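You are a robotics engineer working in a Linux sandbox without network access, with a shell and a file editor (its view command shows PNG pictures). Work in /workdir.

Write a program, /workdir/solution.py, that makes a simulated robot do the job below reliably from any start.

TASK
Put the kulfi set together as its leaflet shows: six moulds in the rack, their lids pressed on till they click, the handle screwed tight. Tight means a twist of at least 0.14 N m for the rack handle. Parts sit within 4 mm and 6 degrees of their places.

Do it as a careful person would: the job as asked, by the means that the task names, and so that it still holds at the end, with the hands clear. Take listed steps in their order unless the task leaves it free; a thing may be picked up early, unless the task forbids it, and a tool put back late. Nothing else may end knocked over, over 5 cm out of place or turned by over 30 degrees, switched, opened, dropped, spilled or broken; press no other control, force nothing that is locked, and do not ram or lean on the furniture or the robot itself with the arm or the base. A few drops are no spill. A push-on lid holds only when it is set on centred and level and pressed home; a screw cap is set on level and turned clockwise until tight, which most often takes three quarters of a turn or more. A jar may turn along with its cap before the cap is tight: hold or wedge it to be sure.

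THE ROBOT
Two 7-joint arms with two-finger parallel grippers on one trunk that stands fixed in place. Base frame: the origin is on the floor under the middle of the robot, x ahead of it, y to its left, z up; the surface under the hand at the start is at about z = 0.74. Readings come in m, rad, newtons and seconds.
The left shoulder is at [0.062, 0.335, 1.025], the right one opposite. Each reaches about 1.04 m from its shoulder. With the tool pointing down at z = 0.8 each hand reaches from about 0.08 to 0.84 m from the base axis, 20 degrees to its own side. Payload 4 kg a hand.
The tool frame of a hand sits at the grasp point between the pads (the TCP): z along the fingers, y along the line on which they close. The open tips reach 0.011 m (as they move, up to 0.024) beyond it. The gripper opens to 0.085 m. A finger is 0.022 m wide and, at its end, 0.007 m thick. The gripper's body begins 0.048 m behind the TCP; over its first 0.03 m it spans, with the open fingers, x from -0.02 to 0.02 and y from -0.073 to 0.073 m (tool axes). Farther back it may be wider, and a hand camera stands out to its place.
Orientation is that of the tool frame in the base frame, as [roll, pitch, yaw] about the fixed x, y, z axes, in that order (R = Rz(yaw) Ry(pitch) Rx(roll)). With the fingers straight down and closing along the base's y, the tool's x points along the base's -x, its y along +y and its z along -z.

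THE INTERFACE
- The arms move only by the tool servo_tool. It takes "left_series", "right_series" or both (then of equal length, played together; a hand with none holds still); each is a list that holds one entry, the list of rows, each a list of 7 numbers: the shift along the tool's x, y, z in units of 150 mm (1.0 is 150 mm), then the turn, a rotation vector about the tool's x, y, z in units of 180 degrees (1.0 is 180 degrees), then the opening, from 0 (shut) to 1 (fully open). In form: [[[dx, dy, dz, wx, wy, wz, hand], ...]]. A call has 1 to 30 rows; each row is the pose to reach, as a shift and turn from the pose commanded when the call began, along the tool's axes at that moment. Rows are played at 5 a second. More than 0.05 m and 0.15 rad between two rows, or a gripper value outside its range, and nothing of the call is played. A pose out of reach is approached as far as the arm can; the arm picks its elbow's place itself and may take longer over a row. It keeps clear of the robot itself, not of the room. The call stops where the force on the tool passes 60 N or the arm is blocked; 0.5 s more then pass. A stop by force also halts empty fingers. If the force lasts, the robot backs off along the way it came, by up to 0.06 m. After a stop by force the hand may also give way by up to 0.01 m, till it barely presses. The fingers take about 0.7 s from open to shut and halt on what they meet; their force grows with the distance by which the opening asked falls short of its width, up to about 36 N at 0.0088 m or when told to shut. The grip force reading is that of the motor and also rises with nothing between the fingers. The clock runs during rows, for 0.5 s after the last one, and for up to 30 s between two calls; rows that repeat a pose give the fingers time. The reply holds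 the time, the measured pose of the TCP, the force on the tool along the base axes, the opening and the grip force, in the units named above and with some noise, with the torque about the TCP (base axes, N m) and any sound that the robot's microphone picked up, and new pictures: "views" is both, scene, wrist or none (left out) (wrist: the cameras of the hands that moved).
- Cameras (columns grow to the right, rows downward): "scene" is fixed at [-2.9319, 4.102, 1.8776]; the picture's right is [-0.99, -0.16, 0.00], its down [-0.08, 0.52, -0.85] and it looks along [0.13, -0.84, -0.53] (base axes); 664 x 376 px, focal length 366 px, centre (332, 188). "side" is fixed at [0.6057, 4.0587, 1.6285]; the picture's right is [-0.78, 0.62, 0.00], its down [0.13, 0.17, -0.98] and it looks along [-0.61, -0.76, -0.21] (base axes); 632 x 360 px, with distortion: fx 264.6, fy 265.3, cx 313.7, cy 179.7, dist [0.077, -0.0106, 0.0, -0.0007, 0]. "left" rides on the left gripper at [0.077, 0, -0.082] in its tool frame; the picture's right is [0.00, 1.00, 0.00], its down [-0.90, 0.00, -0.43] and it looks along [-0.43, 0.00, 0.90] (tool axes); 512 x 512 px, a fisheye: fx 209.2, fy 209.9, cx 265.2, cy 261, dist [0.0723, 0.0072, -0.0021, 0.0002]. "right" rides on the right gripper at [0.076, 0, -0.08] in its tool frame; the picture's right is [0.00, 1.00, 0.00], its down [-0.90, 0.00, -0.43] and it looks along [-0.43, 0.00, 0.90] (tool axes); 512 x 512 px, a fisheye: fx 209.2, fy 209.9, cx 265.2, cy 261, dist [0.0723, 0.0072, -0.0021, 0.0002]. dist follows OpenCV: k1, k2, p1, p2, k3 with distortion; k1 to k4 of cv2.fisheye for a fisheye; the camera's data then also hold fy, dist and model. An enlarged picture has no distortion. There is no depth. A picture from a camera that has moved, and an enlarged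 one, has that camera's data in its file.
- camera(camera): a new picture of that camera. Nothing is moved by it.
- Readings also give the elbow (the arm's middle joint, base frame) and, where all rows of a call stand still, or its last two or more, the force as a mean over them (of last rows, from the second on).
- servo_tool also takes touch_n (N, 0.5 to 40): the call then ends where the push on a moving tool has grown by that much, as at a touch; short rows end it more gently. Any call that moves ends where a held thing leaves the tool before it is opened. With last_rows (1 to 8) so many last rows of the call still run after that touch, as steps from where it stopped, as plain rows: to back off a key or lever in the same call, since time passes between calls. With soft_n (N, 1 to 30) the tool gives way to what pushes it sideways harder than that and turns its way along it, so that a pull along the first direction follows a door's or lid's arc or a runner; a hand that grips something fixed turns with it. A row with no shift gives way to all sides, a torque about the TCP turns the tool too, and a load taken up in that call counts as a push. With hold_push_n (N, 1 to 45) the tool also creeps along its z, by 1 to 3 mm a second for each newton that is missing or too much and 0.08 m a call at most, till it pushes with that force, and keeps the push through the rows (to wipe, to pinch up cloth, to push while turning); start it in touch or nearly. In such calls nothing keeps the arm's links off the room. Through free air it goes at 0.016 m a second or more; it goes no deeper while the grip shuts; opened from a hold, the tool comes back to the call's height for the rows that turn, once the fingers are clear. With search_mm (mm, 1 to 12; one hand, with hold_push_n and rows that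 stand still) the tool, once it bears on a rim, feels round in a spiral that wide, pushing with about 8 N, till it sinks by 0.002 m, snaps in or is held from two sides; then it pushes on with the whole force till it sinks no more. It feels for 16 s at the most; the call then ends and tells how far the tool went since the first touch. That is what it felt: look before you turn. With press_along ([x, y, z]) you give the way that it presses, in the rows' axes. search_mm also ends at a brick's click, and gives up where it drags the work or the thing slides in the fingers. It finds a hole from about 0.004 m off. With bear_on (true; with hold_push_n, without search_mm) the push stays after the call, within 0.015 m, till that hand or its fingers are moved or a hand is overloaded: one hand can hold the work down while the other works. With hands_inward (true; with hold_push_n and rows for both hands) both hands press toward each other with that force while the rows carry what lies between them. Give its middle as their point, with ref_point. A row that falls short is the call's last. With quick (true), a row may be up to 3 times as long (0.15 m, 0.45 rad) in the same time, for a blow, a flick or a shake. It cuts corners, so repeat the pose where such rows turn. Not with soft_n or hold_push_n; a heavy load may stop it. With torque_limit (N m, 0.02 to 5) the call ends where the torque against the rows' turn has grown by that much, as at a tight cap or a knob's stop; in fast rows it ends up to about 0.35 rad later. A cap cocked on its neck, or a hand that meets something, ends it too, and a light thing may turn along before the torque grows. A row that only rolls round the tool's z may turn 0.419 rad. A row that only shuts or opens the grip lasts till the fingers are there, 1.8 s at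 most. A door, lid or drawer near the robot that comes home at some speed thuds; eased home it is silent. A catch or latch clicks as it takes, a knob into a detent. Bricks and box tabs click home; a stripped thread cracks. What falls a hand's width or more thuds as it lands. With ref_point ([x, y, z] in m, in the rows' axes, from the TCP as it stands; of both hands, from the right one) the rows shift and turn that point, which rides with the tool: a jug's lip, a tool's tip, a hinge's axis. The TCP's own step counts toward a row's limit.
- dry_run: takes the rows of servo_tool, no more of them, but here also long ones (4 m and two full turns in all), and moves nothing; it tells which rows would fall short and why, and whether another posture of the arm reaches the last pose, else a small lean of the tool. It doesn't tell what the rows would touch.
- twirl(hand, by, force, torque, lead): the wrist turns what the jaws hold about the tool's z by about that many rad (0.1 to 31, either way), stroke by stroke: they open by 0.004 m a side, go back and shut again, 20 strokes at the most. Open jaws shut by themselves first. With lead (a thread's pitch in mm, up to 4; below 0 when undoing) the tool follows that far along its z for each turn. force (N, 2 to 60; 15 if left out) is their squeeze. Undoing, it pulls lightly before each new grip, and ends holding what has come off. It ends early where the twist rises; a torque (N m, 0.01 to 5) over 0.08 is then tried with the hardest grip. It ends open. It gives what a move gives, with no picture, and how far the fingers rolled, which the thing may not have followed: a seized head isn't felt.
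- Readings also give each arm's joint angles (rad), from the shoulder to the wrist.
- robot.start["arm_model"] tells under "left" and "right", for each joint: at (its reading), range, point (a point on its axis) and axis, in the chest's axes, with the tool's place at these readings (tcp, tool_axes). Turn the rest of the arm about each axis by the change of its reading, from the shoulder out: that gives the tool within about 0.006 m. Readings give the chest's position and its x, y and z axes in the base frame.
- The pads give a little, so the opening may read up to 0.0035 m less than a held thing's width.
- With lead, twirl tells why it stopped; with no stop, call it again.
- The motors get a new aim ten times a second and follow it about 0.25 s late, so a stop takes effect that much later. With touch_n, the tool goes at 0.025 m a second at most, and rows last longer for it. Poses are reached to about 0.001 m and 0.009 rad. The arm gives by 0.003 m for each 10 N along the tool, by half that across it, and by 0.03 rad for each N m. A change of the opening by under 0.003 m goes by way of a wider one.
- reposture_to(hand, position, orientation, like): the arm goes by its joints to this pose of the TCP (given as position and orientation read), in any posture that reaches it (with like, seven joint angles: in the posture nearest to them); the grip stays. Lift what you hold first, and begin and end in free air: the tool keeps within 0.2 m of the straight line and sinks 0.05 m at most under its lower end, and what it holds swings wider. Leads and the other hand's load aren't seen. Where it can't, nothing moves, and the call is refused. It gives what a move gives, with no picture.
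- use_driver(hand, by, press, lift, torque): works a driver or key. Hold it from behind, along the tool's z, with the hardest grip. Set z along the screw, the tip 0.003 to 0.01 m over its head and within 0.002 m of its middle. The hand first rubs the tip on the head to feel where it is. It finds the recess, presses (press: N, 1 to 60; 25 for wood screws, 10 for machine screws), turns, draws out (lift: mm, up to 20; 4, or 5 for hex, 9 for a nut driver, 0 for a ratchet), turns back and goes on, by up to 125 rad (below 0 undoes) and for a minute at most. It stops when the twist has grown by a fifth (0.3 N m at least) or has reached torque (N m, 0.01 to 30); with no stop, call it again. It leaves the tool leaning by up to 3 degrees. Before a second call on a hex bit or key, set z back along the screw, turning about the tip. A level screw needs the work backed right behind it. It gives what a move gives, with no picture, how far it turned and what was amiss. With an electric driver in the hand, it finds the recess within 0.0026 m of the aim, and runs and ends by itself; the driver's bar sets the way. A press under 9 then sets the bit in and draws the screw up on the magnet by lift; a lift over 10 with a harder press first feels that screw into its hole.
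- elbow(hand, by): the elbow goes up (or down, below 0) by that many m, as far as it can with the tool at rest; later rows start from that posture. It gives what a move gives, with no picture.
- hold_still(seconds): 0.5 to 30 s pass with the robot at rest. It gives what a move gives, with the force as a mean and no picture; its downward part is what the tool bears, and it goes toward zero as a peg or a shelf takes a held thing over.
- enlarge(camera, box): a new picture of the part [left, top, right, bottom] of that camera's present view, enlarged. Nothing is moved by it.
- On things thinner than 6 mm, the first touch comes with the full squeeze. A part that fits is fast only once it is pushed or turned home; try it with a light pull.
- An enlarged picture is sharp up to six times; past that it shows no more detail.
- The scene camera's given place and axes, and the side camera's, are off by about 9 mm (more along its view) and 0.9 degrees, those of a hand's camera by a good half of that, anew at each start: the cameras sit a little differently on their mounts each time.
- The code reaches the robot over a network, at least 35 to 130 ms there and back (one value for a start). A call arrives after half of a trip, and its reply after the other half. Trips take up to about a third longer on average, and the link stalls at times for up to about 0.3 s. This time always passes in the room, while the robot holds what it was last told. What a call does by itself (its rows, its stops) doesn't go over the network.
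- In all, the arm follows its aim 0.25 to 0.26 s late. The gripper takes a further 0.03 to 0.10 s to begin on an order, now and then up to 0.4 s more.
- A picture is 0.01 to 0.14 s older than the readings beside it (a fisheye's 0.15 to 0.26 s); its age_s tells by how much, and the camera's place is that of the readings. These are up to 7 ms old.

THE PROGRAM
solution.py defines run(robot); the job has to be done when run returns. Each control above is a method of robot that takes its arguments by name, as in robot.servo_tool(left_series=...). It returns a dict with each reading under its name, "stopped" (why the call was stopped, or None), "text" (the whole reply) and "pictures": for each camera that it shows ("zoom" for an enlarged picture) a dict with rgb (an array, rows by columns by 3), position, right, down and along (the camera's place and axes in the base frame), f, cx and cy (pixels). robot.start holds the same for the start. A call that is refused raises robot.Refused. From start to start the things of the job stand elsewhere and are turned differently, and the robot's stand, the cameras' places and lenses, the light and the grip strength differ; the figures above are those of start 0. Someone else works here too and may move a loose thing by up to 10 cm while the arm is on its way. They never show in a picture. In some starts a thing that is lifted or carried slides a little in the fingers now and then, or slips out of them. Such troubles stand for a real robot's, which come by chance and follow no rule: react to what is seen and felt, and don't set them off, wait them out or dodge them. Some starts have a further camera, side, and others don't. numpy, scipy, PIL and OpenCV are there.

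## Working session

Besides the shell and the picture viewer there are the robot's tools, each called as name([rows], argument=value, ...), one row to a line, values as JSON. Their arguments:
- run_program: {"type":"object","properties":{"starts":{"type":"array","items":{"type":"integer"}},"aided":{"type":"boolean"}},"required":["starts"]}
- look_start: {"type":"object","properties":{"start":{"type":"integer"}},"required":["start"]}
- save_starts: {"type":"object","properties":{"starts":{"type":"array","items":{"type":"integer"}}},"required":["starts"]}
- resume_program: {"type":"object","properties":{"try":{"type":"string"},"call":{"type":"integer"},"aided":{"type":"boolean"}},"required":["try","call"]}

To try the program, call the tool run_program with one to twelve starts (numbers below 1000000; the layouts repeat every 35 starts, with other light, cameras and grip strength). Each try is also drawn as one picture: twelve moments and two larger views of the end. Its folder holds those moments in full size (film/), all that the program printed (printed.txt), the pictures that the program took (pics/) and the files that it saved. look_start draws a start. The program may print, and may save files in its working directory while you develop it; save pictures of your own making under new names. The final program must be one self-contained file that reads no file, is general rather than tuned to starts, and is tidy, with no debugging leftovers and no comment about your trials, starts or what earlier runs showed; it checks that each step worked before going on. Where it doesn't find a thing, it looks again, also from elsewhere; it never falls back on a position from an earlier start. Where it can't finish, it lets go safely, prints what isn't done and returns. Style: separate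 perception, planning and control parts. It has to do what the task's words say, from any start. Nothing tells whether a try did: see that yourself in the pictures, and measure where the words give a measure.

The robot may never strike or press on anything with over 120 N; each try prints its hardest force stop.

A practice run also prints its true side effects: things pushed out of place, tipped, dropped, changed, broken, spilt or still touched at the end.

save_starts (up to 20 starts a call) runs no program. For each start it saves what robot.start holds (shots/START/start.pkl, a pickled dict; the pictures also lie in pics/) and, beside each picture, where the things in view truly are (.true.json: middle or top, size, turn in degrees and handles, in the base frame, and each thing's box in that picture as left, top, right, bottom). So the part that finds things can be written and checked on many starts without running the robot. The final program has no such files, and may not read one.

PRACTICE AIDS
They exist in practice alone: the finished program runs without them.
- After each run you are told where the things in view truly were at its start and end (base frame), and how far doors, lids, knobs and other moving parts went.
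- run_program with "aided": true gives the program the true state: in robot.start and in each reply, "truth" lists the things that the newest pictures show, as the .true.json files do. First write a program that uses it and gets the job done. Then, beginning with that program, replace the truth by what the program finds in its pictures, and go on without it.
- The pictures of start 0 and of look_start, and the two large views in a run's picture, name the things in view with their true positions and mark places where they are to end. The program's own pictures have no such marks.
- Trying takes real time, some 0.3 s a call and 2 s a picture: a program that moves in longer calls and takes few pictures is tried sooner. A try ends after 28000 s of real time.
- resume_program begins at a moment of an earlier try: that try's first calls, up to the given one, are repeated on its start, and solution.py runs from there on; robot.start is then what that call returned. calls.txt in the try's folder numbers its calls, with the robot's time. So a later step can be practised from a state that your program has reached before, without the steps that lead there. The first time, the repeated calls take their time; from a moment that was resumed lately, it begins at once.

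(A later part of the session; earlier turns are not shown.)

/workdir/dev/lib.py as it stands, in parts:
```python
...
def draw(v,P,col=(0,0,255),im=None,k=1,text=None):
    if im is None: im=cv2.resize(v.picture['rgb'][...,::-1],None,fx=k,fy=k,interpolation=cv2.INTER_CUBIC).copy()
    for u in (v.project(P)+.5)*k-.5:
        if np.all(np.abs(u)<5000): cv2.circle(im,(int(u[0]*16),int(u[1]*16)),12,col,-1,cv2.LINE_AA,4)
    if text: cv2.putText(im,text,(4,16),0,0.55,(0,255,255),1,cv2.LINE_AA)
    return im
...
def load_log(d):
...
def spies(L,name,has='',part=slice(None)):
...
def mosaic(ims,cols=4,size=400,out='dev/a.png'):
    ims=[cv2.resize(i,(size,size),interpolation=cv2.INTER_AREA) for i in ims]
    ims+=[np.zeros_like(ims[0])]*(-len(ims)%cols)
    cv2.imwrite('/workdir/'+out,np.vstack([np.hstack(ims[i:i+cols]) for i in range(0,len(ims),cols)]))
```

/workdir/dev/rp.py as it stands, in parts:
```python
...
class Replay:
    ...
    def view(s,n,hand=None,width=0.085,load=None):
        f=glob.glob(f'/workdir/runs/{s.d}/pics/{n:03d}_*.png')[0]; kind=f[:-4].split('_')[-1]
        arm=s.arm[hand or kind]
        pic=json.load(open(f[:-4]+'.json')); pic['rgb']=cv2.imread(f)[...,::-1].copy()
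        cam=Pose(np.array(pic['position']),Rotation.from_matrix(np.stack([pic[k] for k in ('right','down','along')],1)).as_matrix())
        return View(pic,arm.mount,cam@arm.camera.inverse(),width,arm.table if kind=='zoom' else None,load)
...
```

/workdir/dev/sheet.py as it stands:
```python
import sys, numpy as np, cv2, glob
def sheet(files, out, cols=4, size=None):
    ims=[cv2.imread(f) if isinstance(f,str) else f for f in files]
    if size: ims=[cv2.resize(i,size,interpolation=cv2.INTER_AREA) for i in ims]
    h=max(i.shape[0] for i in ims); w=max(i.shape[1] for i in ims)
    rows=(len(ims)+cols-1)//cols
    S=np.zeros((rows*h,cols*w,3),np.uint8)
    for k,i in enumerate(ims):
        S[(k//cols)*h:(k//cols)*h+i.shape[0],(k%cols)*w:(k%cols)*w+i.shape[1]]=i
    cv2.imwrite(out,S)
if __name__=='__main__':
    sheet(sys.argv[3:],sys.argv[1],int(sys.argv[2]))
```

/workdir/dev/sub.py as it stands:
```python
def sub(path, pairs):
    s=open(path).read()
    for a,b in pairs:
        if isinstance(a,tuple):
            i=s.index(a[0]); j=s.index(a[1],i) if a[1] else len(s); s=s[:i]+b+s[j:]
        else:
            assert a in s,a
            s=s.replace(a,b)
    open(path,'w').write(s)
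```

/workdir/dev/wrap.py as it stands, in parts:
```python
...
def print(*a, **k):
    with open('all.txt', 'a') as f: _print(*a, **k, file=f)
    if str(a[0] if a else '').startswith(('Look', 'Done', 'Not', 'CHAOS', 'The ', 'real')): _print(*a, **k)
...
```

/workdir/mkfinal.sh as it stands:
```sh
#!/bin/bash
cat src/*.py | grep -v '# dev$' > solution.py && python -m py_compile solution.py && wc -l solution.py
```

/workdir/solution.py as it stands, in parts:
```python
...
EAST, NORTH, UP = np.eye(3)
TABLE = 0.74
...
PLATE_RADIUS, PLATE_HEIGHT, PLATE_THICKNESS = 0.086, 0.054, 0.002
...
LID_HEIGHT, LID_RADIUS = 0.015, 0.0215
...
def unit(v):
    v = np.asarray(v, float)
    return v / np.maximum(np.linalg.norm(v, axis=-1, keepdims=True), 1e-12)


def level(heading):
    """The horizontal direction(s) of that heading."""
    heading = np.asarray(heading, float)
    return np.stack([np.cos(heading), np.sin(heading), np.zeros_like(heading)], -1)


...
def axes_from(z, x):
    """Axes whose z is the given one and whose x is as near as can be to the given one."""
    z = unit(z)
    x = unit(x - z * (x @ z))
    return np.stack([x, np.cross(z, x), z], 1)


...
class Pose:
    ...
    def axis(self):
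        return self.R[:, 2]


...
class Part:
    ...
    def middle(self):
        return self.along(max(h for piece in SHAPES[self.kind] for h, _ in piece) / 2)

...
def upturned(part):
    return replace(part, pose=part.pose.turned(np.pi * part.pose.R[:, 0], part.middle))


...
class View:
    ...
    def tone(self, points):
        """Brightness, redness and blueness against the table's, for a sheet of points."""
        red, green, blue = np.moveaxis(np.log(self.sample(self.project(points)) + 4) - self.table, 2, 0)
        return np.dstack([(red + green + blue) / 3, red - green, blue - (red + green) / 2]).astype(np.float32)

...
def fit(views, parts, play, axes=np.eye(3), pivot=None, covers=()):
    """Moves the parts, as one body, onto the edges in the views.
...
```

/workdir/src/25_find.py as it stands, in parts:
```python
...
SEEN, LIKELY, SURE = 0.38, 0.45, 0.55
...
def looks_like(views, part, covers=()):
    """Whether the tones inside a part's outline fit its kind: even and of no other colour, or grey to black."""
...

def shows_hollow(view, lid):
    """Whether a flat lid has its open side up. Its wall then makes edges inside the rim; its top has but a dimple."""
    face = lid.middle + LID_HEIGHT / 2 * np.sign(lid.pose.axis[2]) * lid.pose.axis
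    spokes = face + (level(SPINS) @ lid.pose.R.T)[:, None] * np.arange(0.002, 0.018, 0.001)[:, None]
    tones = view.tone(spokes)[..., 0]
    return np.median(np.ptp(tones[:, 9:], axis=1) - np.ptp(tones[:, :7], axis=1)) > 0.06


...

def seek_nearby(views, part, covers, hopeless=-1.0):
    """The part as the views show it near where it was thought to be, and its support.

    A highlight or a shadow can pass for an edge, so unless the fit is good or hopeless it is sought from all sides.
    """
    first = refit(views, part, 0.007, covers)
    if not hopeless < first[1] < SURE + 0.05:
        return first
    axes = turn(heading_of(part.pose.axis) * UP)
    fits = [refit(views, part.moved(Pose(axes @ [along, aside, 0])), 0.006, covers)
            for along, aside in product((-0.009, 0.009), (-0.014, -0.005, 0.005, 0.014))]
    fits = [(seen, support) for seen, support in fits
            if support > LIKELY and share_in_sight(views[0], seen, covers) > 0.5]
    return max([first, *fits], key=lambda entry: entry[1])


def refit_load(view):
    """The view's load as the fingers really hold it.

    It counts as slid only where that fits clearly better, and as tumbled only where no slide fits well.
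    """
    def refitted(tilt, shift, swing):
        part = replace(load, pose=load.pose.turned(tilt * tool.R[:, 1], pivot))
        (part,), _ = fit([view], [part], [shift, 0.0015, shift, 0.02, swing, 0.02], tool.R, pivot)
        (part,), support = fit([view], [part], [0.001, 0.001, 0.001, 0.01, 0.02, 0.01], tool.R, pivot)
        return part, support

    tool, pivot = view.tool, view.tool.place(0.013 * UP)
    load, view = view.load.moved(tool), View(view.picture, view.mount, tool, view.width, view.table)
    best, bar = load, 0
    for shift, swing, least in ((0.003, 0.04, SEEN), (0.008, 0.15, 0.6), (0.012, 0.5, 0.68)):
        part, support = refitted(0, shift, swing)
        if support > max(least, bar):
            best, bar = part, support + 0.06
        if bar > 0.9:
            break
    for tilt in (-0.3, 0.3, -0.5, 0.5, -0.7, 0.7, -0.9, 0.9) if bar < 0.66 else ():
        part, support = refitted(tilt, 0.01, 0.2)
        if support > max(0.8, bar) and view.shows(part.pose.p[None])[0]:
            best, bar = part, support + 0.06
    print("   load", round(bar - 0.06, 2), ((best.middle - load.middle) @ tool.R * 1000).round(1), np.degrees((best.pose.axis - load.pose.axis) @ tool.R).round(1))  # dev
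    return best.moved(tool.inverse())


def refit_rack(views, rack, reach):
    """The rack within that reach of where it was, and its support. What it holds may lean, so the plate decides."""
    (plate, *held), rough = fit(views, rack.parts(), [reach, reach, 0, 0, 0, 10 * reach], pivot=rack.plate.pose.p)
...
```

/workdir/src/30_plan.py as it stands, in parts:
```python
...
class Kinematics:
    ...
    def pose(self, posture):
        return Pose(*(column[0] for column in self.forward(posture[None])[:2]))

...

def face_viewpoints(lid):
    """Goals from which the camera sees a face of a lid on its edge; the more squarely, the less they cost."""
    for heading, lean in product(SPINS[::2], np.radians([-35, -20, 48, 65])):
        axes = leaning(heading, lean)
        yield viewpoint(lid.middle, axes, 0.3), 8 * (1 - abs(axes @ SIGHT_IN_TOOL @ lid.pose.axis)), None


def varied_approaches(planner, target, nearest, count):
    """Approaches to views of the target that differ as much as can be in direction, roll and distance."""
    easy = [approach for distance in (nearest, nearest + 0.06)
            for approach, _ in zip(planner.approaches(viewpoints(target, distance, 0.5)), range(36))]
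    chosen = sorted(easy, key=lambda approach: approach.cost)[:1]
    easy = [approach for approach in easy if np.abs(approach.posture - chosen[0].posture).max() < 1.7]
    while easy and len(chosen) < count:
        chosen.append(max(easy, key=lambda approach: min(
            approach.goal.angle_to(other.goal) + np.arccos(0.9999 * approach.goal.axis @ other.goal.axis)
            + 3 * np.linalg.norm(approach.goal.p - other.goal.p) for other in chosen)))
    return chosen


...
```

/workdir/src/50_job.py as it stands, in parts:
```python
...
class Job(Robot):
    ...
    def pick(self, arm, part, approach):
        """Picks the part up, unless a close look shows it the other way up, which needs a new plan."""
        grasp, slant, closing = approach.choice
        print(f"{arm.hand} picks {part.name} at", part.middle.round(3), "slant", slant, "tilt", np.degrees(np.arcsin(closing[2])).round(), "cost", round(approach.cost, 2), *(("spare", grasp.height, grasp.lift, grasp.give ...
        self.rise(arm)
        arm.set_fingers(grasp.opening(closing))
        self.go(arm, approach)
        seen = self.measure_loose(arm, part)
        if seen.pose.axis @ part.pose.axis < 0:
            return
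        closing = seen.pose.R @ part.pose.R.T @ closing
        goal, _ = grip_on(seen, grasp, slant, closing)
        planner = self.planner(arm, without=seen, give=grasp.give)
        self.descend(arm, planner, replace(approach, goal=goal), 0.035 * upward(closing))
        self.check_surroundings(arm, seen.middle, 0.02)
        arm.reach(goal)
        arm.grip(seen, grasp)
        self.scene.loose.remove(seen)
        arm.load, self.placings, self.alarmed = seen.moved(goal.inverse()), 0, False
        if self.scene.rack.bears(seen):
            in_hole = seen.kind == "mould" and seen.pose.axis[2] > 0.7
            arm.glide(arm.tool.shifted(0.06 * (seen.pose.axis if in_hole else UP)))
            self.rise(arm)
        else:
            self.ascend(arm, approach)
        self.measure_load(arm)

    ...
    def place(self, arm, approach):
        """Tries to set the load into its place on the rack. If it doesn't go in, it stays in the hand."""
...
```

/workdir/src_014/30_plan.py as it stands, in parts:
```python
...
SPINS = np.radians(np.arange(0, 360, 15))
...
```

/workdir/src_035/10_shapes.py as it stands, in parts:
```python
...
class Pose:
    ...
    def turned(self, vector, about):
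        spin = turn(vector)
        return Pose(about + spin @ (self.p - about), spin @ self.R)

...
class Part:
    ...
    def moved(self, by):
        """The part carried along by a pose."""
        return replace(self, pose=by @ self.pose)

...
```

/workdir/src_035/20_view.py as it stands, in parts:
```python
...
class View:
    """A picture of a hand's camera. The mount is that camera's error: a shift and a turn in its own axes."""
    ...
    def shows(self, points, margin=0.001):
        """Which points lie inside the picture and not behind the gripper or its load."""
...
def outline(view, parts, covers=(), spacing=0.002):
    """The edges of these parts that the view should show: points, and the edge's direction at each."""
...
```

View /workdir/dev/a.png

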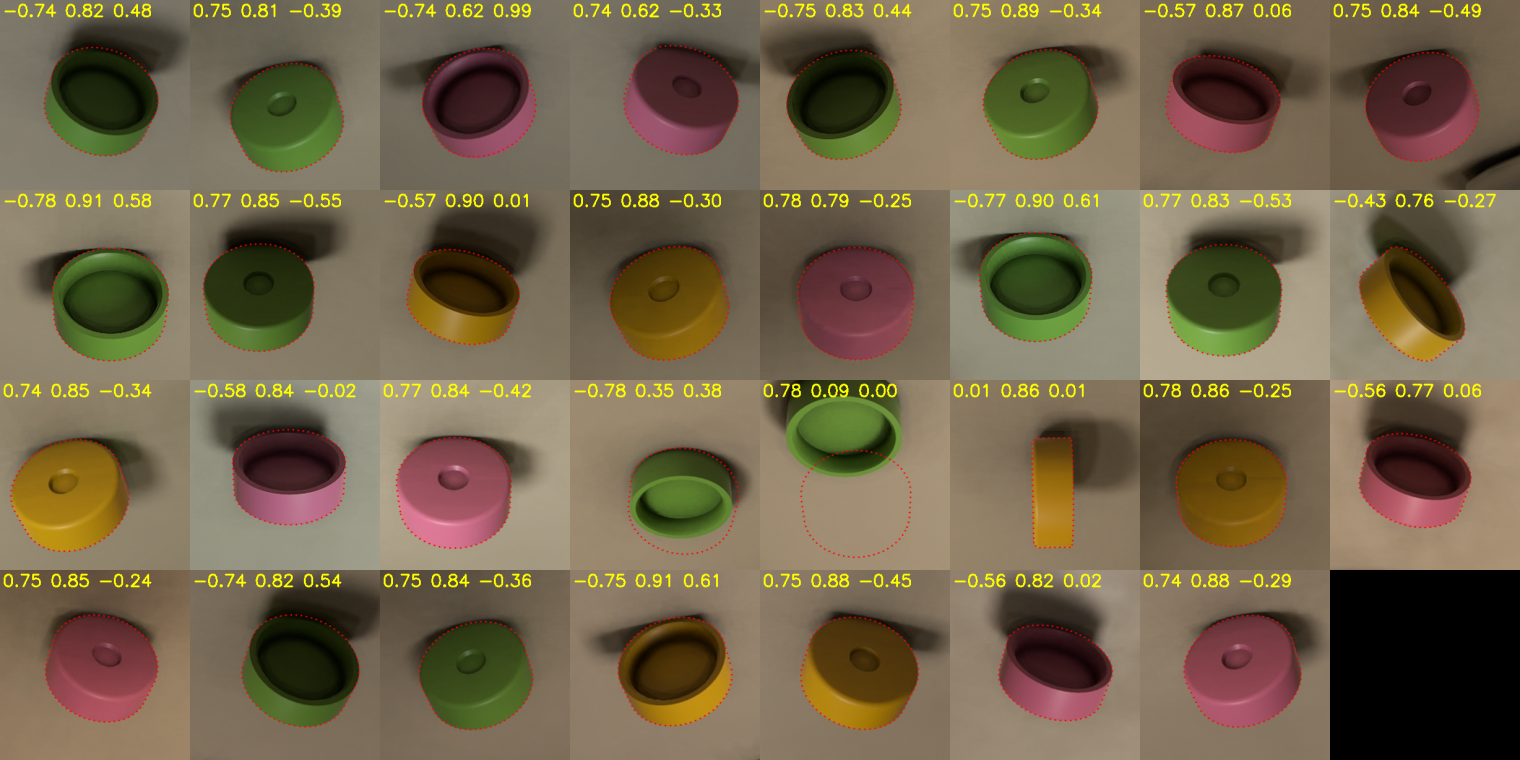

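```bash
cd /workdir && cat > dev/ed.py <<'E'
from sub import sub
sub('/workdir/src/30_plan.py',[(('def face_viewpoints','def varied_approaches('),'')])
sub('/workdir/src/25_find.py',[
(('def shows_hollow','def seek_nearby'),'''def right_way_round(view, lid):
    """The lid with its open side where the view shows it, unless it stands on its edge and is seen edge on.

    On the open side its wall makes edges inside the rim; its top has but a dimple.
    """
    facing = unit(view.eye - lid.middle) @ lid.pose.axis
    if abs(facing) < 0.7 and abs(lid.pose.axis[2]) < 0.9:
        return lid
    face = lid.middle + LID_HEIGHT / 2 * np.sign(facing) * lid.pose.axis
    spokes = face + (level(SPINS) @ lid.pose.R.T)[:, None] * np.arange(0.002, 0.018, 0.001)[:, None]
    tones = view.tone(spokes)[..., 0]
    hollow = np.median(np.ptp(tones[:, 9:], axis=1) - np.ptp(tones[:, :7], axis=1)) > 0.06
    return lid if hollow == (facing < 0) else upturned(lid)


def refit(views, part, reach, covers=()):
    """The part as it rests within that reach of where it was, and its support; 0 if it looks wrong on the table."""
    if abs(part.pose.axis[2]) > 0.9:
        (part,), support = fit(views, [part], [reach, reach, 0, 0, 0, 0], covers=covers)
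    else:
        axes = axes_from(UP, part.pose.axis)
        (part,), support = fit(views, [part], [2 * reach, reach, 0, 0, 0, 30 * reach], axes, covers=covers)
    if part.kind == "lid" and support:
        part = right_way_round(views[0], part)
    return part, support * (part.middle[2] > TABLE + PLATE_HEIGHT or looks_like(views, part, covers))


'''),
])
sub('/workdir/src/50_job.py',[('shows it the other way up, which','shows it the other way round, which')])
E
(cd dev; python ed.py); ./mk.sh; cat >> solution.py <<'E'
_first_moved = first_moved
def first_moved(view, scene, spot, radius):
    r = _first_moved(view, scene, spot, radius)
    if r and radius < 0.1: print('CHAOS ignores', r.name); return None
    return r
E
```

```text
2257 solution.py
```

run_program(starts=[8030,8003], aided=true)

```text
start 8030: the program ran to its end; ended at 1079 s after 591 calls; force stops 0; side effects: none; picture: runs/039_start8030/film.png
truly, at the start (base frame, m): kulfi rack middle [0.578, -0.147, 0.773], turned -90.0 degrees; kulfi mould middle [0.515, 0.091, 0.752], turned 178.0 degrees; kulfi mould middle [0.447, -0.274, 0.752], turned -34.0 degrees; kulfi mould middle [0.615, 0.069, 0.752], turned 161.0 degrees; kulfi mould middle [0.588, -0.298, 0.752], turned -18.0 degrees; kulfi mould middle [0.721, -0.051, 0.752], turned 140.0 degrees; kulfi mould middle [0.685, -0.345, 0.752], turned -6.0 degrees; green mould lid middle [0.792, 0.101, 0.747], turned 72.0 degrees; yellow mould lid middle [0.784, -0.266, 0.747], turned 54.0 degrees; pink mould lid middle [0.528, -0.013, 0.747], turned 48.0 degrees; green mould lid middle [0.498, -0.438, 0.747], turned 107.0 degrees; yellow mould lid middle [0.311, 0.022, 0.747], turned 134.0 degrees; pink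 mould lid middle [0.417, -0.15, 0.747], turned 73.0 degrees; rack handle middle [0.717, -0.196, 0.783], turned -108.0 degrees
truly, at the end (base frame, m): kulfi rack middle [0.577, -0.143, 0.773], turned -92.0 degrees; kulfi mould middle [0.578, -0.086, 0.787], turned -92.0 degrees; kulfi mould middle [0.626, -0.173, 0.787], turned 58.0 degrees; kulfi mould middle [0.628, -0.115, 0.787], turned -78.0 degrees; kulfi mould middle [0.528, -0.112, 0.787], turned -31.0 degrees; kulfi mould middle [0.576, -0.2, 0.787], turned 9.0 degrees; kulfi mould middle [0.526, -0.171, 0.787], turned 14.0 degrees; green mould lid middle [0.578, -0.086, 0.829], turned 57.0 degrees; yellow mould lid middle [0.528, -0.112, 0.829], turned 112.0 degrees; pink mould lid middle [0.628, -0.115, 0.829], turned 62.0 degrees; green mould lid middle [0.576, -0.2, 0.829], turned 123.0 degrees; yellow mould lid middle [0.626, -0.173, 0.829], turned 73.0 degrees; pink mould lid middle [0.526, -0.171, 0.829], turned 27.0 degrees; rack handle middle [0.577, -0.143, 0.837], turned -122.0 degrees; pan support middle [0.595, 0.38, 0.766], turned -90.0 degrees
The handle didn't go into its place.
Done; the handle was tightened with 0.28 N m.
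real 2023 s, cpu 59 s, 333 MB

start 8003: the program ran to its end; ended at 1122 s after 634 calls; force stops 0; side effects: none; picture: runs/039_start8003/film.png
truly, at the start (base frame, m): kulfi rack middle [0.595, -0.15, 0.773], turned -92.0 degrees; kulfi mould middle [0.461, -0.064, 0.752], turned 167.0 degrees; kulfi mould middle [0.405, -0.197, 0.752], turned -56.0 degrees; kulfi mould middle [0.558, 0.07, 0.752], turned 139.0 degrees; kulfi mould middle [0.595, -0.35, 0.752], turned -33.0 degrees; kulfi mould middle [0.679, 0.032, 0.752], turned 173.0 degrees; kulfi mould middle [0.674, -0.341, 0.752], turned -26.0 degrees; yellow mould lid middle [0.742, -0.412, 0.747], turned 6.0 degrees; pink mould lid middle [0.545, 0.171, 0.747], turned -101.0 degrees; green mould lid middle [0.489, -0.388, 0.747], turned 94.0 degrees; yellow mould lid middle [0.674, 0.132, 0.747], turned -50.0 degrees; pink mould lid middle [0.753, -0.275, 0.747], turned -118.0 degrees; rack handle middle [0.719, -0.183, 0.783], turned -9.0 degrees; crown cover middle [0.715, 0.255, 0.747], turned -90.0 degrees; pan support middle [0.595, 0.38, 0.766], turned -90.0 degrees; brass crown middle [0.755, 0.325, 0.757], turned -90.0 degrees
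truly, at the end (base frame, m): kulfi rack middle [0.595, -0.15, 0.773], turned -93.0 degrees; kulfi mould middle [0.597, -0.091, 0.787], turned -94.0 degrees; kulfi mould middle [0.643, -0.181, 0.787], turned 57.0 degrees; kulfi mould middle [0.647, -0.124, 0.787], turned -78.0 degrees; kulfi mould middle [0.545, -0.177, 0.787], turned 14.0 degrees; kulfi mould middle [0.594, -0.209, 0.787], turned -3.0 degrees; kulfi mould middle [0.546, -0.12, 0.787], turned -47.0 degrees; green mould lid middle [0.594, -0.209, 0.829], turned 13.0 degrees; yellow mould lid middle [0.643, -0.181, 0.829], turned 50.0 degrees; pink mould lid middle [0.647, -0.124, 0.829], turned 152.0 degrees; green mould lid middle [0.597, -0.091, 0.829], turned 122.0 degrees; yellow mould lid middle [0.546, -0.12, 0.829], turned -82.0 degrees; pink mould lid middle [0.545, -0.177, 0.829], turned -127.0 degrees; rack handle middle [0.595, -0.15, 0.837], turned 19.0 degrees; pan support middle [0.595, 0.38, 0.766], turned -90.0 degrees
The mould didn't go into its place.
The mould didn't go into its place.
The mould didn't go into its place.
The mould didn't go into its place.
Done; the handle was tightened with 0.24 N m.
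real 2133 s, cpu 68 s, 376 MB
```

```bash
cd /workdir && ./mkfinal.sh; cut -c1-200 runs/039_start8003/all.txt | head -90; echo ......; grep -n "last" runs/039_*/all.txt | awk '{print $NF}' | sort -n | tr '\n' ' '; grep -n -B12 -A12 "didn't go" runs/039_start8030/all.txt | cut -c1-200
```

```text
2180 solution.py
   rack quality 0.37 [np.float64(0.7)]
   mount right [ 1.1939 -6.103  -1.7646  1.3199  3.2025 -4.9461] [ 0.5959 -0.1498  0.74  ] 0.8213595707328002
   mount left [-3.7918  1.2609 -4.273  -0.7999 -2.9404 -4.4479] [ 0.5958 -0.1499  0.74  ] 0.8664349360107546
   rack quality 0.64 [np.float64(0.86), np.float64(0.84), np.float64(0.78)]
   survey -0.49199999999999977 [ 0.5949 -0.1491  0.74  ] [('handle', [0.72, -0.183, 0.783]), ('mould', [0.462, -0.064, 0.752]), ('green lid', [0.741, -0.093, 0.747]), ('yellow lid', [0.743, -0.412, 0.
left picks mould at [0.559 0.07  0.752] slant 64 tilt -0.0 cost 0.9
   part 0.8 [ 0.1 -0.3  0. ]
      last mould 0.8
   load 0.88 [-1.6  0.4  1.6] [-0.1  0.1 -0.3]
   rack 0.95 [ 0.4 -1.   0. ] 0.1
   load 0.86 [ 0.2 -0.6 -0.2] [0.  0.2 0.1]
   in [ 0.3 -0.5  0.1] [0.1 0.1 0.8]
   seat mould 5 0.83 [-0.2 -1.   0.2]
right picks mould at [ 0.462 -0.064  0.752] slant 64 tilt -0.0 cost 1.35
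   part 0.69 [-0.6 -0.5  0. ]
      last mould 0.75
   load 0.65 [-1.5 -0.  15.6] [ -6.6   0.2 -10.4]
   rack 0.92 [ 0.8 -0.1  0. ] 0.1
   load 0.65 [2.  0.1 0.2] [-1.   0.1 -1.2]
   in [ 0.4  0.1 39.8] [1.3 0.4 1.6]
The mould didn't go into its place.
   rack 0.92 [-0.2 -0.2  0. ] 0.0
   load 0.62 [ 0.1  0.1 -0. ] [-0.2  0.  -0.3]
   in [-0.2  1.1 39.8] [-0.9  0.2 -1. ]
The mould didn't go into its place.
   rack 0.92 [0.2 0.3 0. ] 0.0
   load 0.65 [ 0.6 -0.1  1.1] [-1.1 -0.  -1.3]
   in [ 0.3  0.7 38.3] [ 0.9 -0.4  0.4]
The mould didn't go into its place.
   put down at [0.451 0.02  0.775] 9.36
left picks mould at [0.5   0.02  0.752] slant 64 tilt -0.0 cost 1.4
      near mould 0.45
   part 0.73 [-10.4  -4.4   0. ]
      last mould 0.86
   load 0.87 [-0.4  0.1  0.7] [-0.2  0.1 -0.3]
   rack 0.93 [-0.6  0.5  0. ] 0.1
   load 0.84 [ 0.3 -0.3  0.2] [-0.   0.1 -0. ]
   in [-0.1  0.1 -0.1] [ 0.5 -0.6 -0.1]
   seat mould 0 0.85 [-0.5  0.1 -0.1]
right picks mould at [ 0.406 -0.198  0.752] slant 72 tilt -0.0 cost 1.9
   part 0.58 [-0.8  0.6  0. ]
      last mould 0.84
   load 0.93 [ 0.1 -0.  -0.3] [-0.   0.6 -0. ]
   rack 0.86 [ 0.8 -0.6  0. ] 0.1
   load 0.84 [0.6 0.  0.5] [-0.1 -0.2 -0.2]
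   in [-0.   1.   8.6] [0.  0.4 0.5]
The mould didn't go into its place.
   rack 0.85 [ 0.1 -0.2  0. ] 0.2
   load 0.61 [ 0.1 -1.4  1.7] [-1.   2.4 -2.7]
   in [ 0.1 -0.5 -0.4] [ 0.3 -0.1  0.8]
   seat mould 4 0.93 [-1.7  0.2  0. ]
left picks mould at [0.68  0.031 0.752] slant 64 tilt -0.0 cost 1.86
   part 0.76 [-0.6  0.5  0. ]
      last mould 0.79
   load 0.86 [-0.2 -0.1  1.1] [-0.1  0.7 -0.3]
   rack 0.94 [-0.8  0.2  0. ] 0.1
   load 0.88 [ 1.4 -2.5 -0.2] [-0.3  2.4 -0.4]
   in [ 0.9 -0.8  0.2] [ 1.1 -0.2  1.3]
   seat mould 3 0.81 [ 1.4 -1.5 -0. ]
right picks mould at [ 0.675 -0.34   0.752] slant 80 tilt -0.0 cost 2.93
   part 0.63 [-0.4 -0.6  0. ]
      last mould 0.81
   load 0.88 [-0.6  0.5 -0.1] [-0.1 -0.6 -0.3]
   rack 0.84 [-0.5  0.5  0. ] 0.2
   load 0.78 [-0.6  0.3  1. ] [0.1 0.  0.7]
   in [ 1.3  1.2 -0.2] [-0.2  0.1  0.5]
   seat mould 1 0.78 [-0.9 -1.8 -0.1]
right picks mould at [ 0.596 -0.349  0.752] slant 90 tilt -0.0 cost 5.7
   part 0.54 [-0.3 -0.3  0. ]
      last mould 0.85
   load 0.81 [ 1.2  0.4 -0.2] [-0.  -0.1 -0.1]
   put down at [ 0.397 -0.08   0.772] 11.29
left picks mould at [ 0.42  -0.06   0.752] slant 64 tilt -0.0 cost 2.27
   part 0.74 [2.1 0.  0. ]
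      last mould 0.85
   load 0.93 [0.7 0.2 0.5] [-0.  -0.4 -0. ]
   rack 0.9 [ 0.6 -0.3  0. ] 0.0
   load 0.87 [0.5 0.2 0.4] [-0.1 -0.  -0.1]
   in [ 1.1 -0.1  0.4] [0.4 0.6 0.4]
   seat mould 2 0.93 [ 1.2 -0.4 -0. ]
right picks green lid at [ 0.49  -0.387  0.747] slant 0 tilt 0.0 cost 1.21
   part 0.82 [-0.8 -0.8  0. ]
      last green lid 0.87
   load 0.95 [0.  0.4 0.2] [0.8 0.1 0. ]
   rack 0.8 [ 0.4 -0.   0. ] 0.4
   seat mould 0 0.76 [ 0.1  0.6 -0. ]
   load 0.86 [0.3 0.2 0. ] [0.  0.1 0. ]
   press True [0.8 0.6 0.1] [-1.  -0.2  6.2]
   seat lid 0 0.86 [-0.2  0.6  0.3]
right picks green lid at [ 0.741 -0.093  0.747] slant 10 tilt 0.0 cost 1.36
......
0.74 0.75 0.75 0.75 0.76 0.76 0.79 0.8 0.8 0.81 0.81 0.82 0.83 0.84 0.84 0.84 0.85 0.85 0.85 0.85 0.86 0.87 0.87 0.88 0.88 0.89 0.9 0.9 0.9 109-   seat mould 2 0.72 [ 0.2 -0.5 -0.2]
110-   load 0.86 [0.  0.  0.6] [0.2 0.2 0. ]
111-   press True [ 0.2 -0.4  0.1] [-0.1 -0.7  6.8]
112-   seat lid 2 0.93 [ 0.7 -0.1  0.2]
113-right picks handle at [ 0.718 -0.196  0.783] slant 0 tilt 0.0 cost 0.7
114-   part 0.78 [-1.  -0.5  0. ]
115-      last handle 0.84
116-   load 0.72 [ 2.1 -0.5 -2.8] [1.3 0.6 0. ]
117-   rack 0.78 [ 0.4 -0.2  0. ] 0.2
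118-   load 0.71 [ 0.4  0.1 -0.6] [0.6 0.  0. ]
119-   stud [0.1 0.2 3. ] [ 1.   0.1 -2.5]
120-   search [-0.6  3.2  2.8] [-1.  -1.8  3.4]
121:The handle didn't go into its place.
122-   rack 0.8 [-1.8  3.5  0. ] 0.2
123-   load 0.79 [-3.6  0.   5.8] [ 0.8 -0.5  0. ]
124-   stud [-0.1 -0.1  0.4] [0.1 0.  0.2]
125-   rack 0.75 [-0.1 -0.4  0. ] 0.2
126-   seat handle None 0.84 [ 0.1 -0.  -0.4]
127-   rack 0.83 [0.4 0.1 0. ] 0.6
128-   hold left [ 0.   0.4 -0.8] [-2.3  2.5 12.2] [-0.3446 -0.8522 -0.3938] [-0.1  1.6 -1.1  0.7  0.   1.3  1.8]
129-   stroke (0, array([-0.252 ,  0.9677,  0.    ]), np.float64(3.0000000000000004)) [ 0.3  0.6 -0.   1.2  0.   1.3 -0.1]
130-   rack 0.75 [ 0.1 -0.   0. ] 0.0
131-   turn 1.3 1.3 left 2.91 3 twist -0.057 [ 1.2  0.1 -0.5]
132-   turn 1.34 1.33 left 2.87 2 twist 0.1 [ 0.6 -0.5  0.3]
133-   turn 1.38 1.38 left 2.83 1 twist 0.104 [ 1.  -0.3  0.1]
```

```bash
cd /workdir/dev && cat w15.py; cat > w18.py <<'E'
from lib import *
ims=[]
def show(v,l):
    w=View(v.picture,v.mount,v.tool,v.width,v.table); im=draw(w,outline(w,[v.load.moved(v.tool)])[0],(255,0,0)); ims.append(draw(w,outline(w,[l.moved(v.tool)])[0],im=im))
L=load_log('039_start8003'); S=spies(L,'refit_load')
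for k in (2,3,5,9,10): show(S[k][0][0],S[k][1])
L=load_log('039_start8030'); S=spies(L,'refit_load','handle')
for a,r in S: show(a[0],r)
mosaic(ims,4,400)
E
python w18.py
```

```text
from lib import *
import lib
from multiprocessing import Pool
cv2.setNumThreads(1)
lib.print=lambda *a,**k:0
def one(d):
    L=load_log(d); out=[]
    for (v,),res in spies(L,'refit_load'):
        new=refit_load(v); ang=np.degrees(np.arccos(min(1,new.pose.axis@res.pose.axis))); dist=np.linalg.norm(new.middle-res.middle)*1000
        im=None
        if ang>2.5 or dist>2:
            w=View(v.picture,v.mount,v.tool,v.width,v.table)
            im=draw(w,outline(w,[res.moved(v.tool)])[0],(255,0,0),draw(w,outline(w,[new.moved(v.tool)])[0],text=f'{d[-12:]} {ang:.0f} {dist:.1f}'))
        # a belief that is off by a turn about the closing line
        rng=np.random.default_rng(v.index); t=rng.choice([-1,1])*rng.uniform(0.3,1.0)
        off=replace(res,pose=res.pose.turned(t*NORTH,0.013*UP).shifted(rng.uniform(-.005,.005,3)*[1,0,1]))
        back=refit_load(View(v.picture,v.mount,v.tool,v.width,v.table,off))
        out.append((res.kind,ang,dist,im,t,np.degrees(np.arccos(min(1,back.pose.axis@res.pose.axis)))))
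    return out
if __name__=='__main__':
    D=sorted(os.path.dirname(f) for f in glob.glob('/workdir/runs/0[23][248]_*/log.pkl'))
    with Pool(2) as P: R=sum(P.map(one,D,1),[])
    print(len(R),[(r[0],round(r[1],1),round(r[2],1)) for r in R if r[3] is not None])
    for k in ('mould','lid','handle'):
        A=[r for r in R if r[0]==k]; print(k,len(A),'not recovered',len([(round(r[4],2),int(r[5])) for r in A if r[5]>5]))
    ims=[r[3] for r in R if r[3] is not None]
    if ims: mosaic(ims[:12],4,330)
```

View /workdir/dev/a.png

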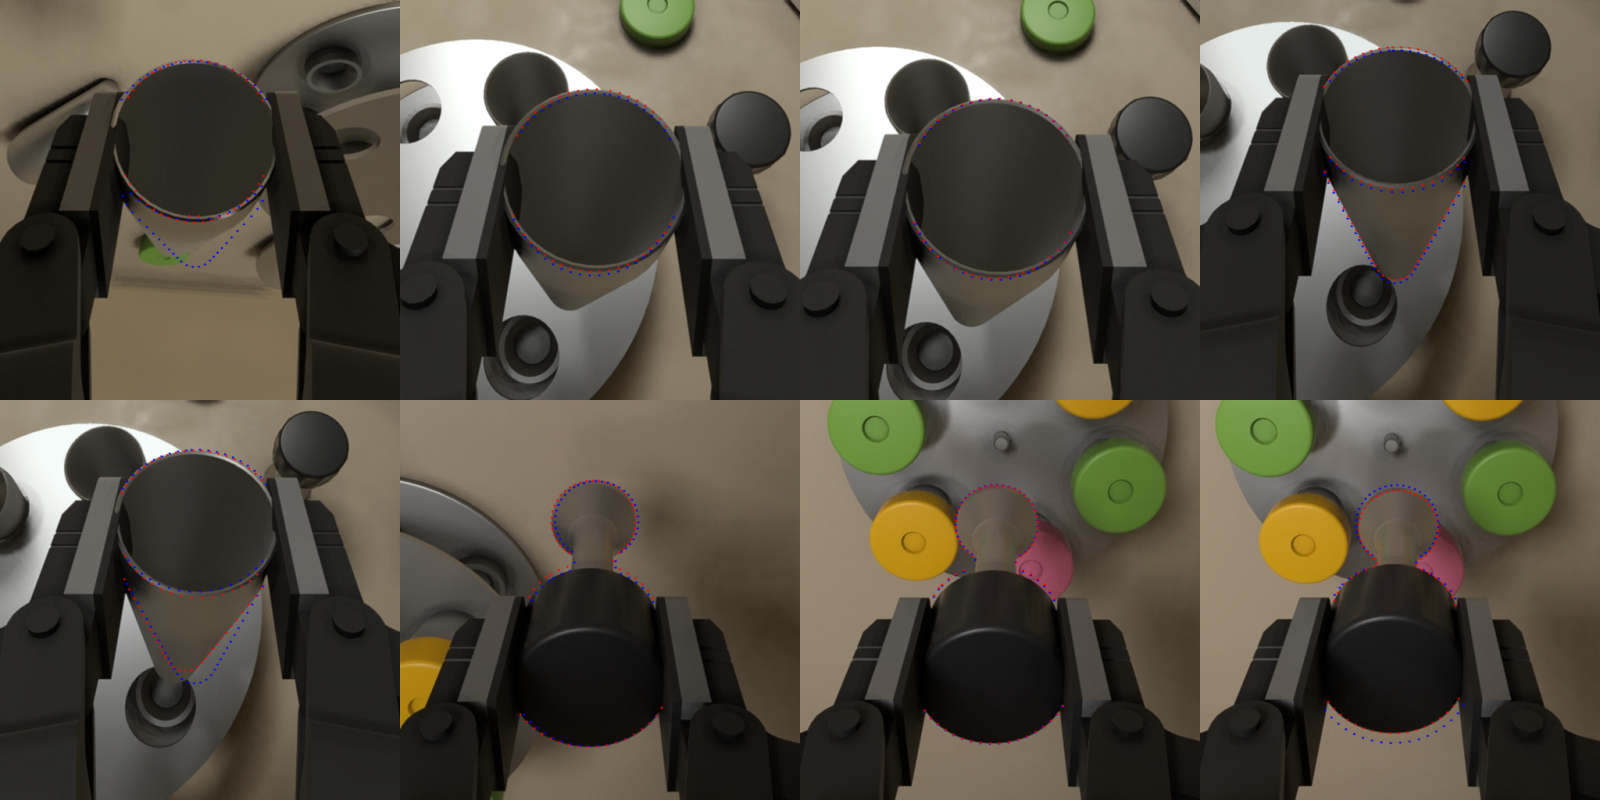

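```bash
cd /workdir/dev && cat > ed.py <<'E'
from sub import sub
sub('/workdir/src/25_find.py',[
(('def refit_load','    print("   load"'),'''def refit_load(view):
    """The view's load as the fingers really hold it.

    It counts as slid only where that fits clearly better, and as tumbled only where no slide fits well.
    A mould may also sit askew, with its cone flat on one finger.
    """
    def refitted(tilt, skew, shift, swing):
        part = replace(load, pose=load.pose.turned(axes @ [tilt, skew, 0], pivot))
        (part,), _ = fit([view], [part], [0.0015, shift, shift, swing, 0.025 + abs(skew) / 2, 0], axes, pivot)
        (part,), support = fit([view], [part], [0.001, 0.001, 0.001, 0.02, 0.01, 0], axes, pivot)
        return part, support

    tool, pivot = view.tool, view.tool.place(0.013 * UP)
    load, view = view.load.moved(tool), View(view.picture, view.mount, tool, view.width, view.table)
    axes, askew = axes_from(load.pose.axis, tool.R[:, 1]), load.pose.axis @ tool.R[:, 1]
    skews = [skew - askew for skew in (0, -0.11, 0.11) if load.kind == "mould" and abs(skew - askew) > 0.05]
    slides = [(0, 0.003, 0.04, SEEN), *[(skew, 0.004, 0.08, 0.6) for skew in skews],
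              (0, 0.008, 0.15, 0.6), (0, 0.012, 0.5, 0.68)]
    best, bar = load, 0
    for skew, shift, swing, least in slides:
        part, support = refitted(0, skew, shift, swing)
        if support > max(least, bar):
            best, bar = part, support + 0.06
        if bar > 0.9:
            break
    for tilt in (-0.3, 0.3, -0.5, 0.5, -0.7, 0.7, -0.9, 0.9) if bar < 0.66 else ():
        part, support = refitted(tilt, 0, 0.01, 0.2)
        if support > max(0.8, bar) and view.shows(part.pose.p[None])[0]:
            best, bar = part, support + 0.06
'''),
])
E
python ed.py; cat > w18.py <<'E'
from lib import *
ims=[]
def show(v,l):
    w=View(v.picture,v.mount,v.tool,v.width,v.table); im=draw(w,outline(w,[v.load.moved(v.tool)])[0],(255,0,0)); ims.append(draw(w,outline(w,[l.moved(v.tool)])[0],im=im))
L=load_log('039_start8003'); S=spies(L,'refit_load')
def chain(V):
    l=V[0].load
    for v in V:
        v.load=l; l=refit_load(v); show(v,l)
chain([S[k][0][0] for k in (2,3,5)]); chain([S[k][0][0] for k in (9,10)])
L=load_log('039_start8030'); S=spies(L,'refit_load','handle')
chain([a[0] for a,r in S])
mosaic(ims,4,400,'dev/b.png')
E
python w18.py; time timeout 560 python w15.py
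```

```text
   load 0.77 [ 1.  -3.6  1. ] [-1.2  5.1 -1.8]
   load 0.81 [-1.4  0.1  2.1] [-0.   0.1 -0.1]
   load 0.84 [-0.1  0.2 -1.6] [ 0.8 -0.2  1.5]
   load 0.82 [-1.4 -0.   2. ] [ 0.  -0.2  0.1]
   load 0.84 [ 0.8 -3.1 -1.1] [-0.4  4.5 -0.7]
   load 0.77 [ 0.4 -0.6 -0.6] [-0.1  0.6  0. ]
   load 0.77 [-0.3  0.1  0.3] [ 0.1 -0.  -0. ]
   load 0.77 [-0.8  0.1  2.8] [ 1.8 -0.4  0. ]
667 [('mould', np.float64(3.7), np.float64(2.0)), ('mould', np.float64(0.1), np.float64(2.6)), ('mould', np.float64(0.2), np.float64(2.4)), ('mould', np.float64(0.3), np.float64(2.4)), ('mould', np.float64(0.1), np.float64(2.0)), ('mould', np.float64(0.3), np.float64(2.7)), ('mould', np.float64(0.2), np.float64(2.3)), ('mould', np.float64(0.2), np.float64(2.2)), ('mould', np.float64(0.2), np.float64(2.5)), ('mould', np.float64(3.4), np.float64(3.5)), ('mould', np.float64(0.4), np.float64(2.0)), ('mould', np.float64(0.4), np.float64(2.5)), ('mould', np.float64(0.3), np.float64(2.9)), ('mould', np.float64(0.3), np.float64(2.2)), ('mould', np.float64(0.3), np.float64(2.2)), ('mould', np.float64(0.3), np.float64(2.3)), ('mould', np.float64(0.3), np.float64(2.4)), ('mould', np.float64(0.2), np.float64(2.5)), ('mould', np.float64(0.2), np.float64(2.7)), ('mould', np.float64(0.2), np.float64(2.3)), ('mould', np.float64(0.2), np.float64(2.2)), ('mould', np.float64(0.3), np.float64(2.2)), ('mould', np.float64(0.3), np.float64(2.3)), ('mould', np.float64(4.6), np.float64(5.4)), ('mould', np.float64(3.3), np.float64(3.1)), ('mould', np.float64(0.2), np.float64(2.7)), ('mould', np.float64(0.4), np.float64(2.6)), ('mould', np.float64(0.2), np.float64(2.7)), ('mould', np.float64(3.8), np.float64(6.5)), ('mould', np.float64(0.2), np.float64(2.6)), ('mould', np.float64(3.5), np.float64(2.0)), ('mould', np.float64(0.2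), np.float64(2.7)), ('mould', np.float64(0.3), np.float64(2.3)), ('handle', np.float64(3.1), np.float64(2.3)), ('mould', np.float64(0.2), np.float64(2.5)), ('mould', np.float64(0.2), np.float64(2.5)), ('mould', np.float64(0.3), np.float64(2.3)), ('mould', np.float64(0.3), np.float64(2.6)), ('mould', np.float64(0.3), np.float64(2.3)), ('handle', np.float64(0.7), np.float64(2.1)), ('mould', np.float64(0.2), np.float64(2.5)), ('mould', np.float64(0.2), np.float64(2.4)), ('mould', np.float64(0.3), np.float64(2.3)), ('mould', np.float64(0.2), np.float64(2.2)), ('mould', np.float64(5.1), np.float64(3.9)), ('mould', np.float64(4.4), np.float64(4.0)), ('mould', np.float64(0.1), np.float64(2.0)), ('mould', np.float64(0.1), np.float64(2.1)), ('mould', np.float64(0.2), np.float64(2.2)), ('mould', np.float64(0.3), np.float64(2.0)), ('mould', np.float64(0.3), np.float64(2.2)), ('mould', np.float64(0.2), np.float64(2.4)), ('mould', np.float64(4.1), np.float64(2.5)), ('mould', np.float64(0.2), np.float64(2.5)), ('mould', np.float64(0.3), np.float64(2.6)), ('mould', np.float64(0.3), np.float64(2.2)), ('mould', np.float64(0.2), np.float64(2.1)), ('mould', np.float64(0.2), np.float64(2.5)), ('mould', np.float64(0.2), np.float64(2.7)), ('mould', np.float64(0.2), np.float64(2.3)), ('mould', np.float64(0.4), np.float64(2.2)), ('mould', np.float64(0.3), np.float64(2.4)), ('mould', np.float64(0.1), np.float64(2.2)), ('mould', np.float64(0.3), np.float64(2.5)), ('mould', np.float64(0.1), np.float64(2.3)), ('mould', np.float64(0.3), np.float64(2.2))]
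mould 329 not recovered 69
lid 290 not recovered 12
handle 48 not recovered 18
real	3m55.082s
user	7m37.180s
sys	0m1.295s
```

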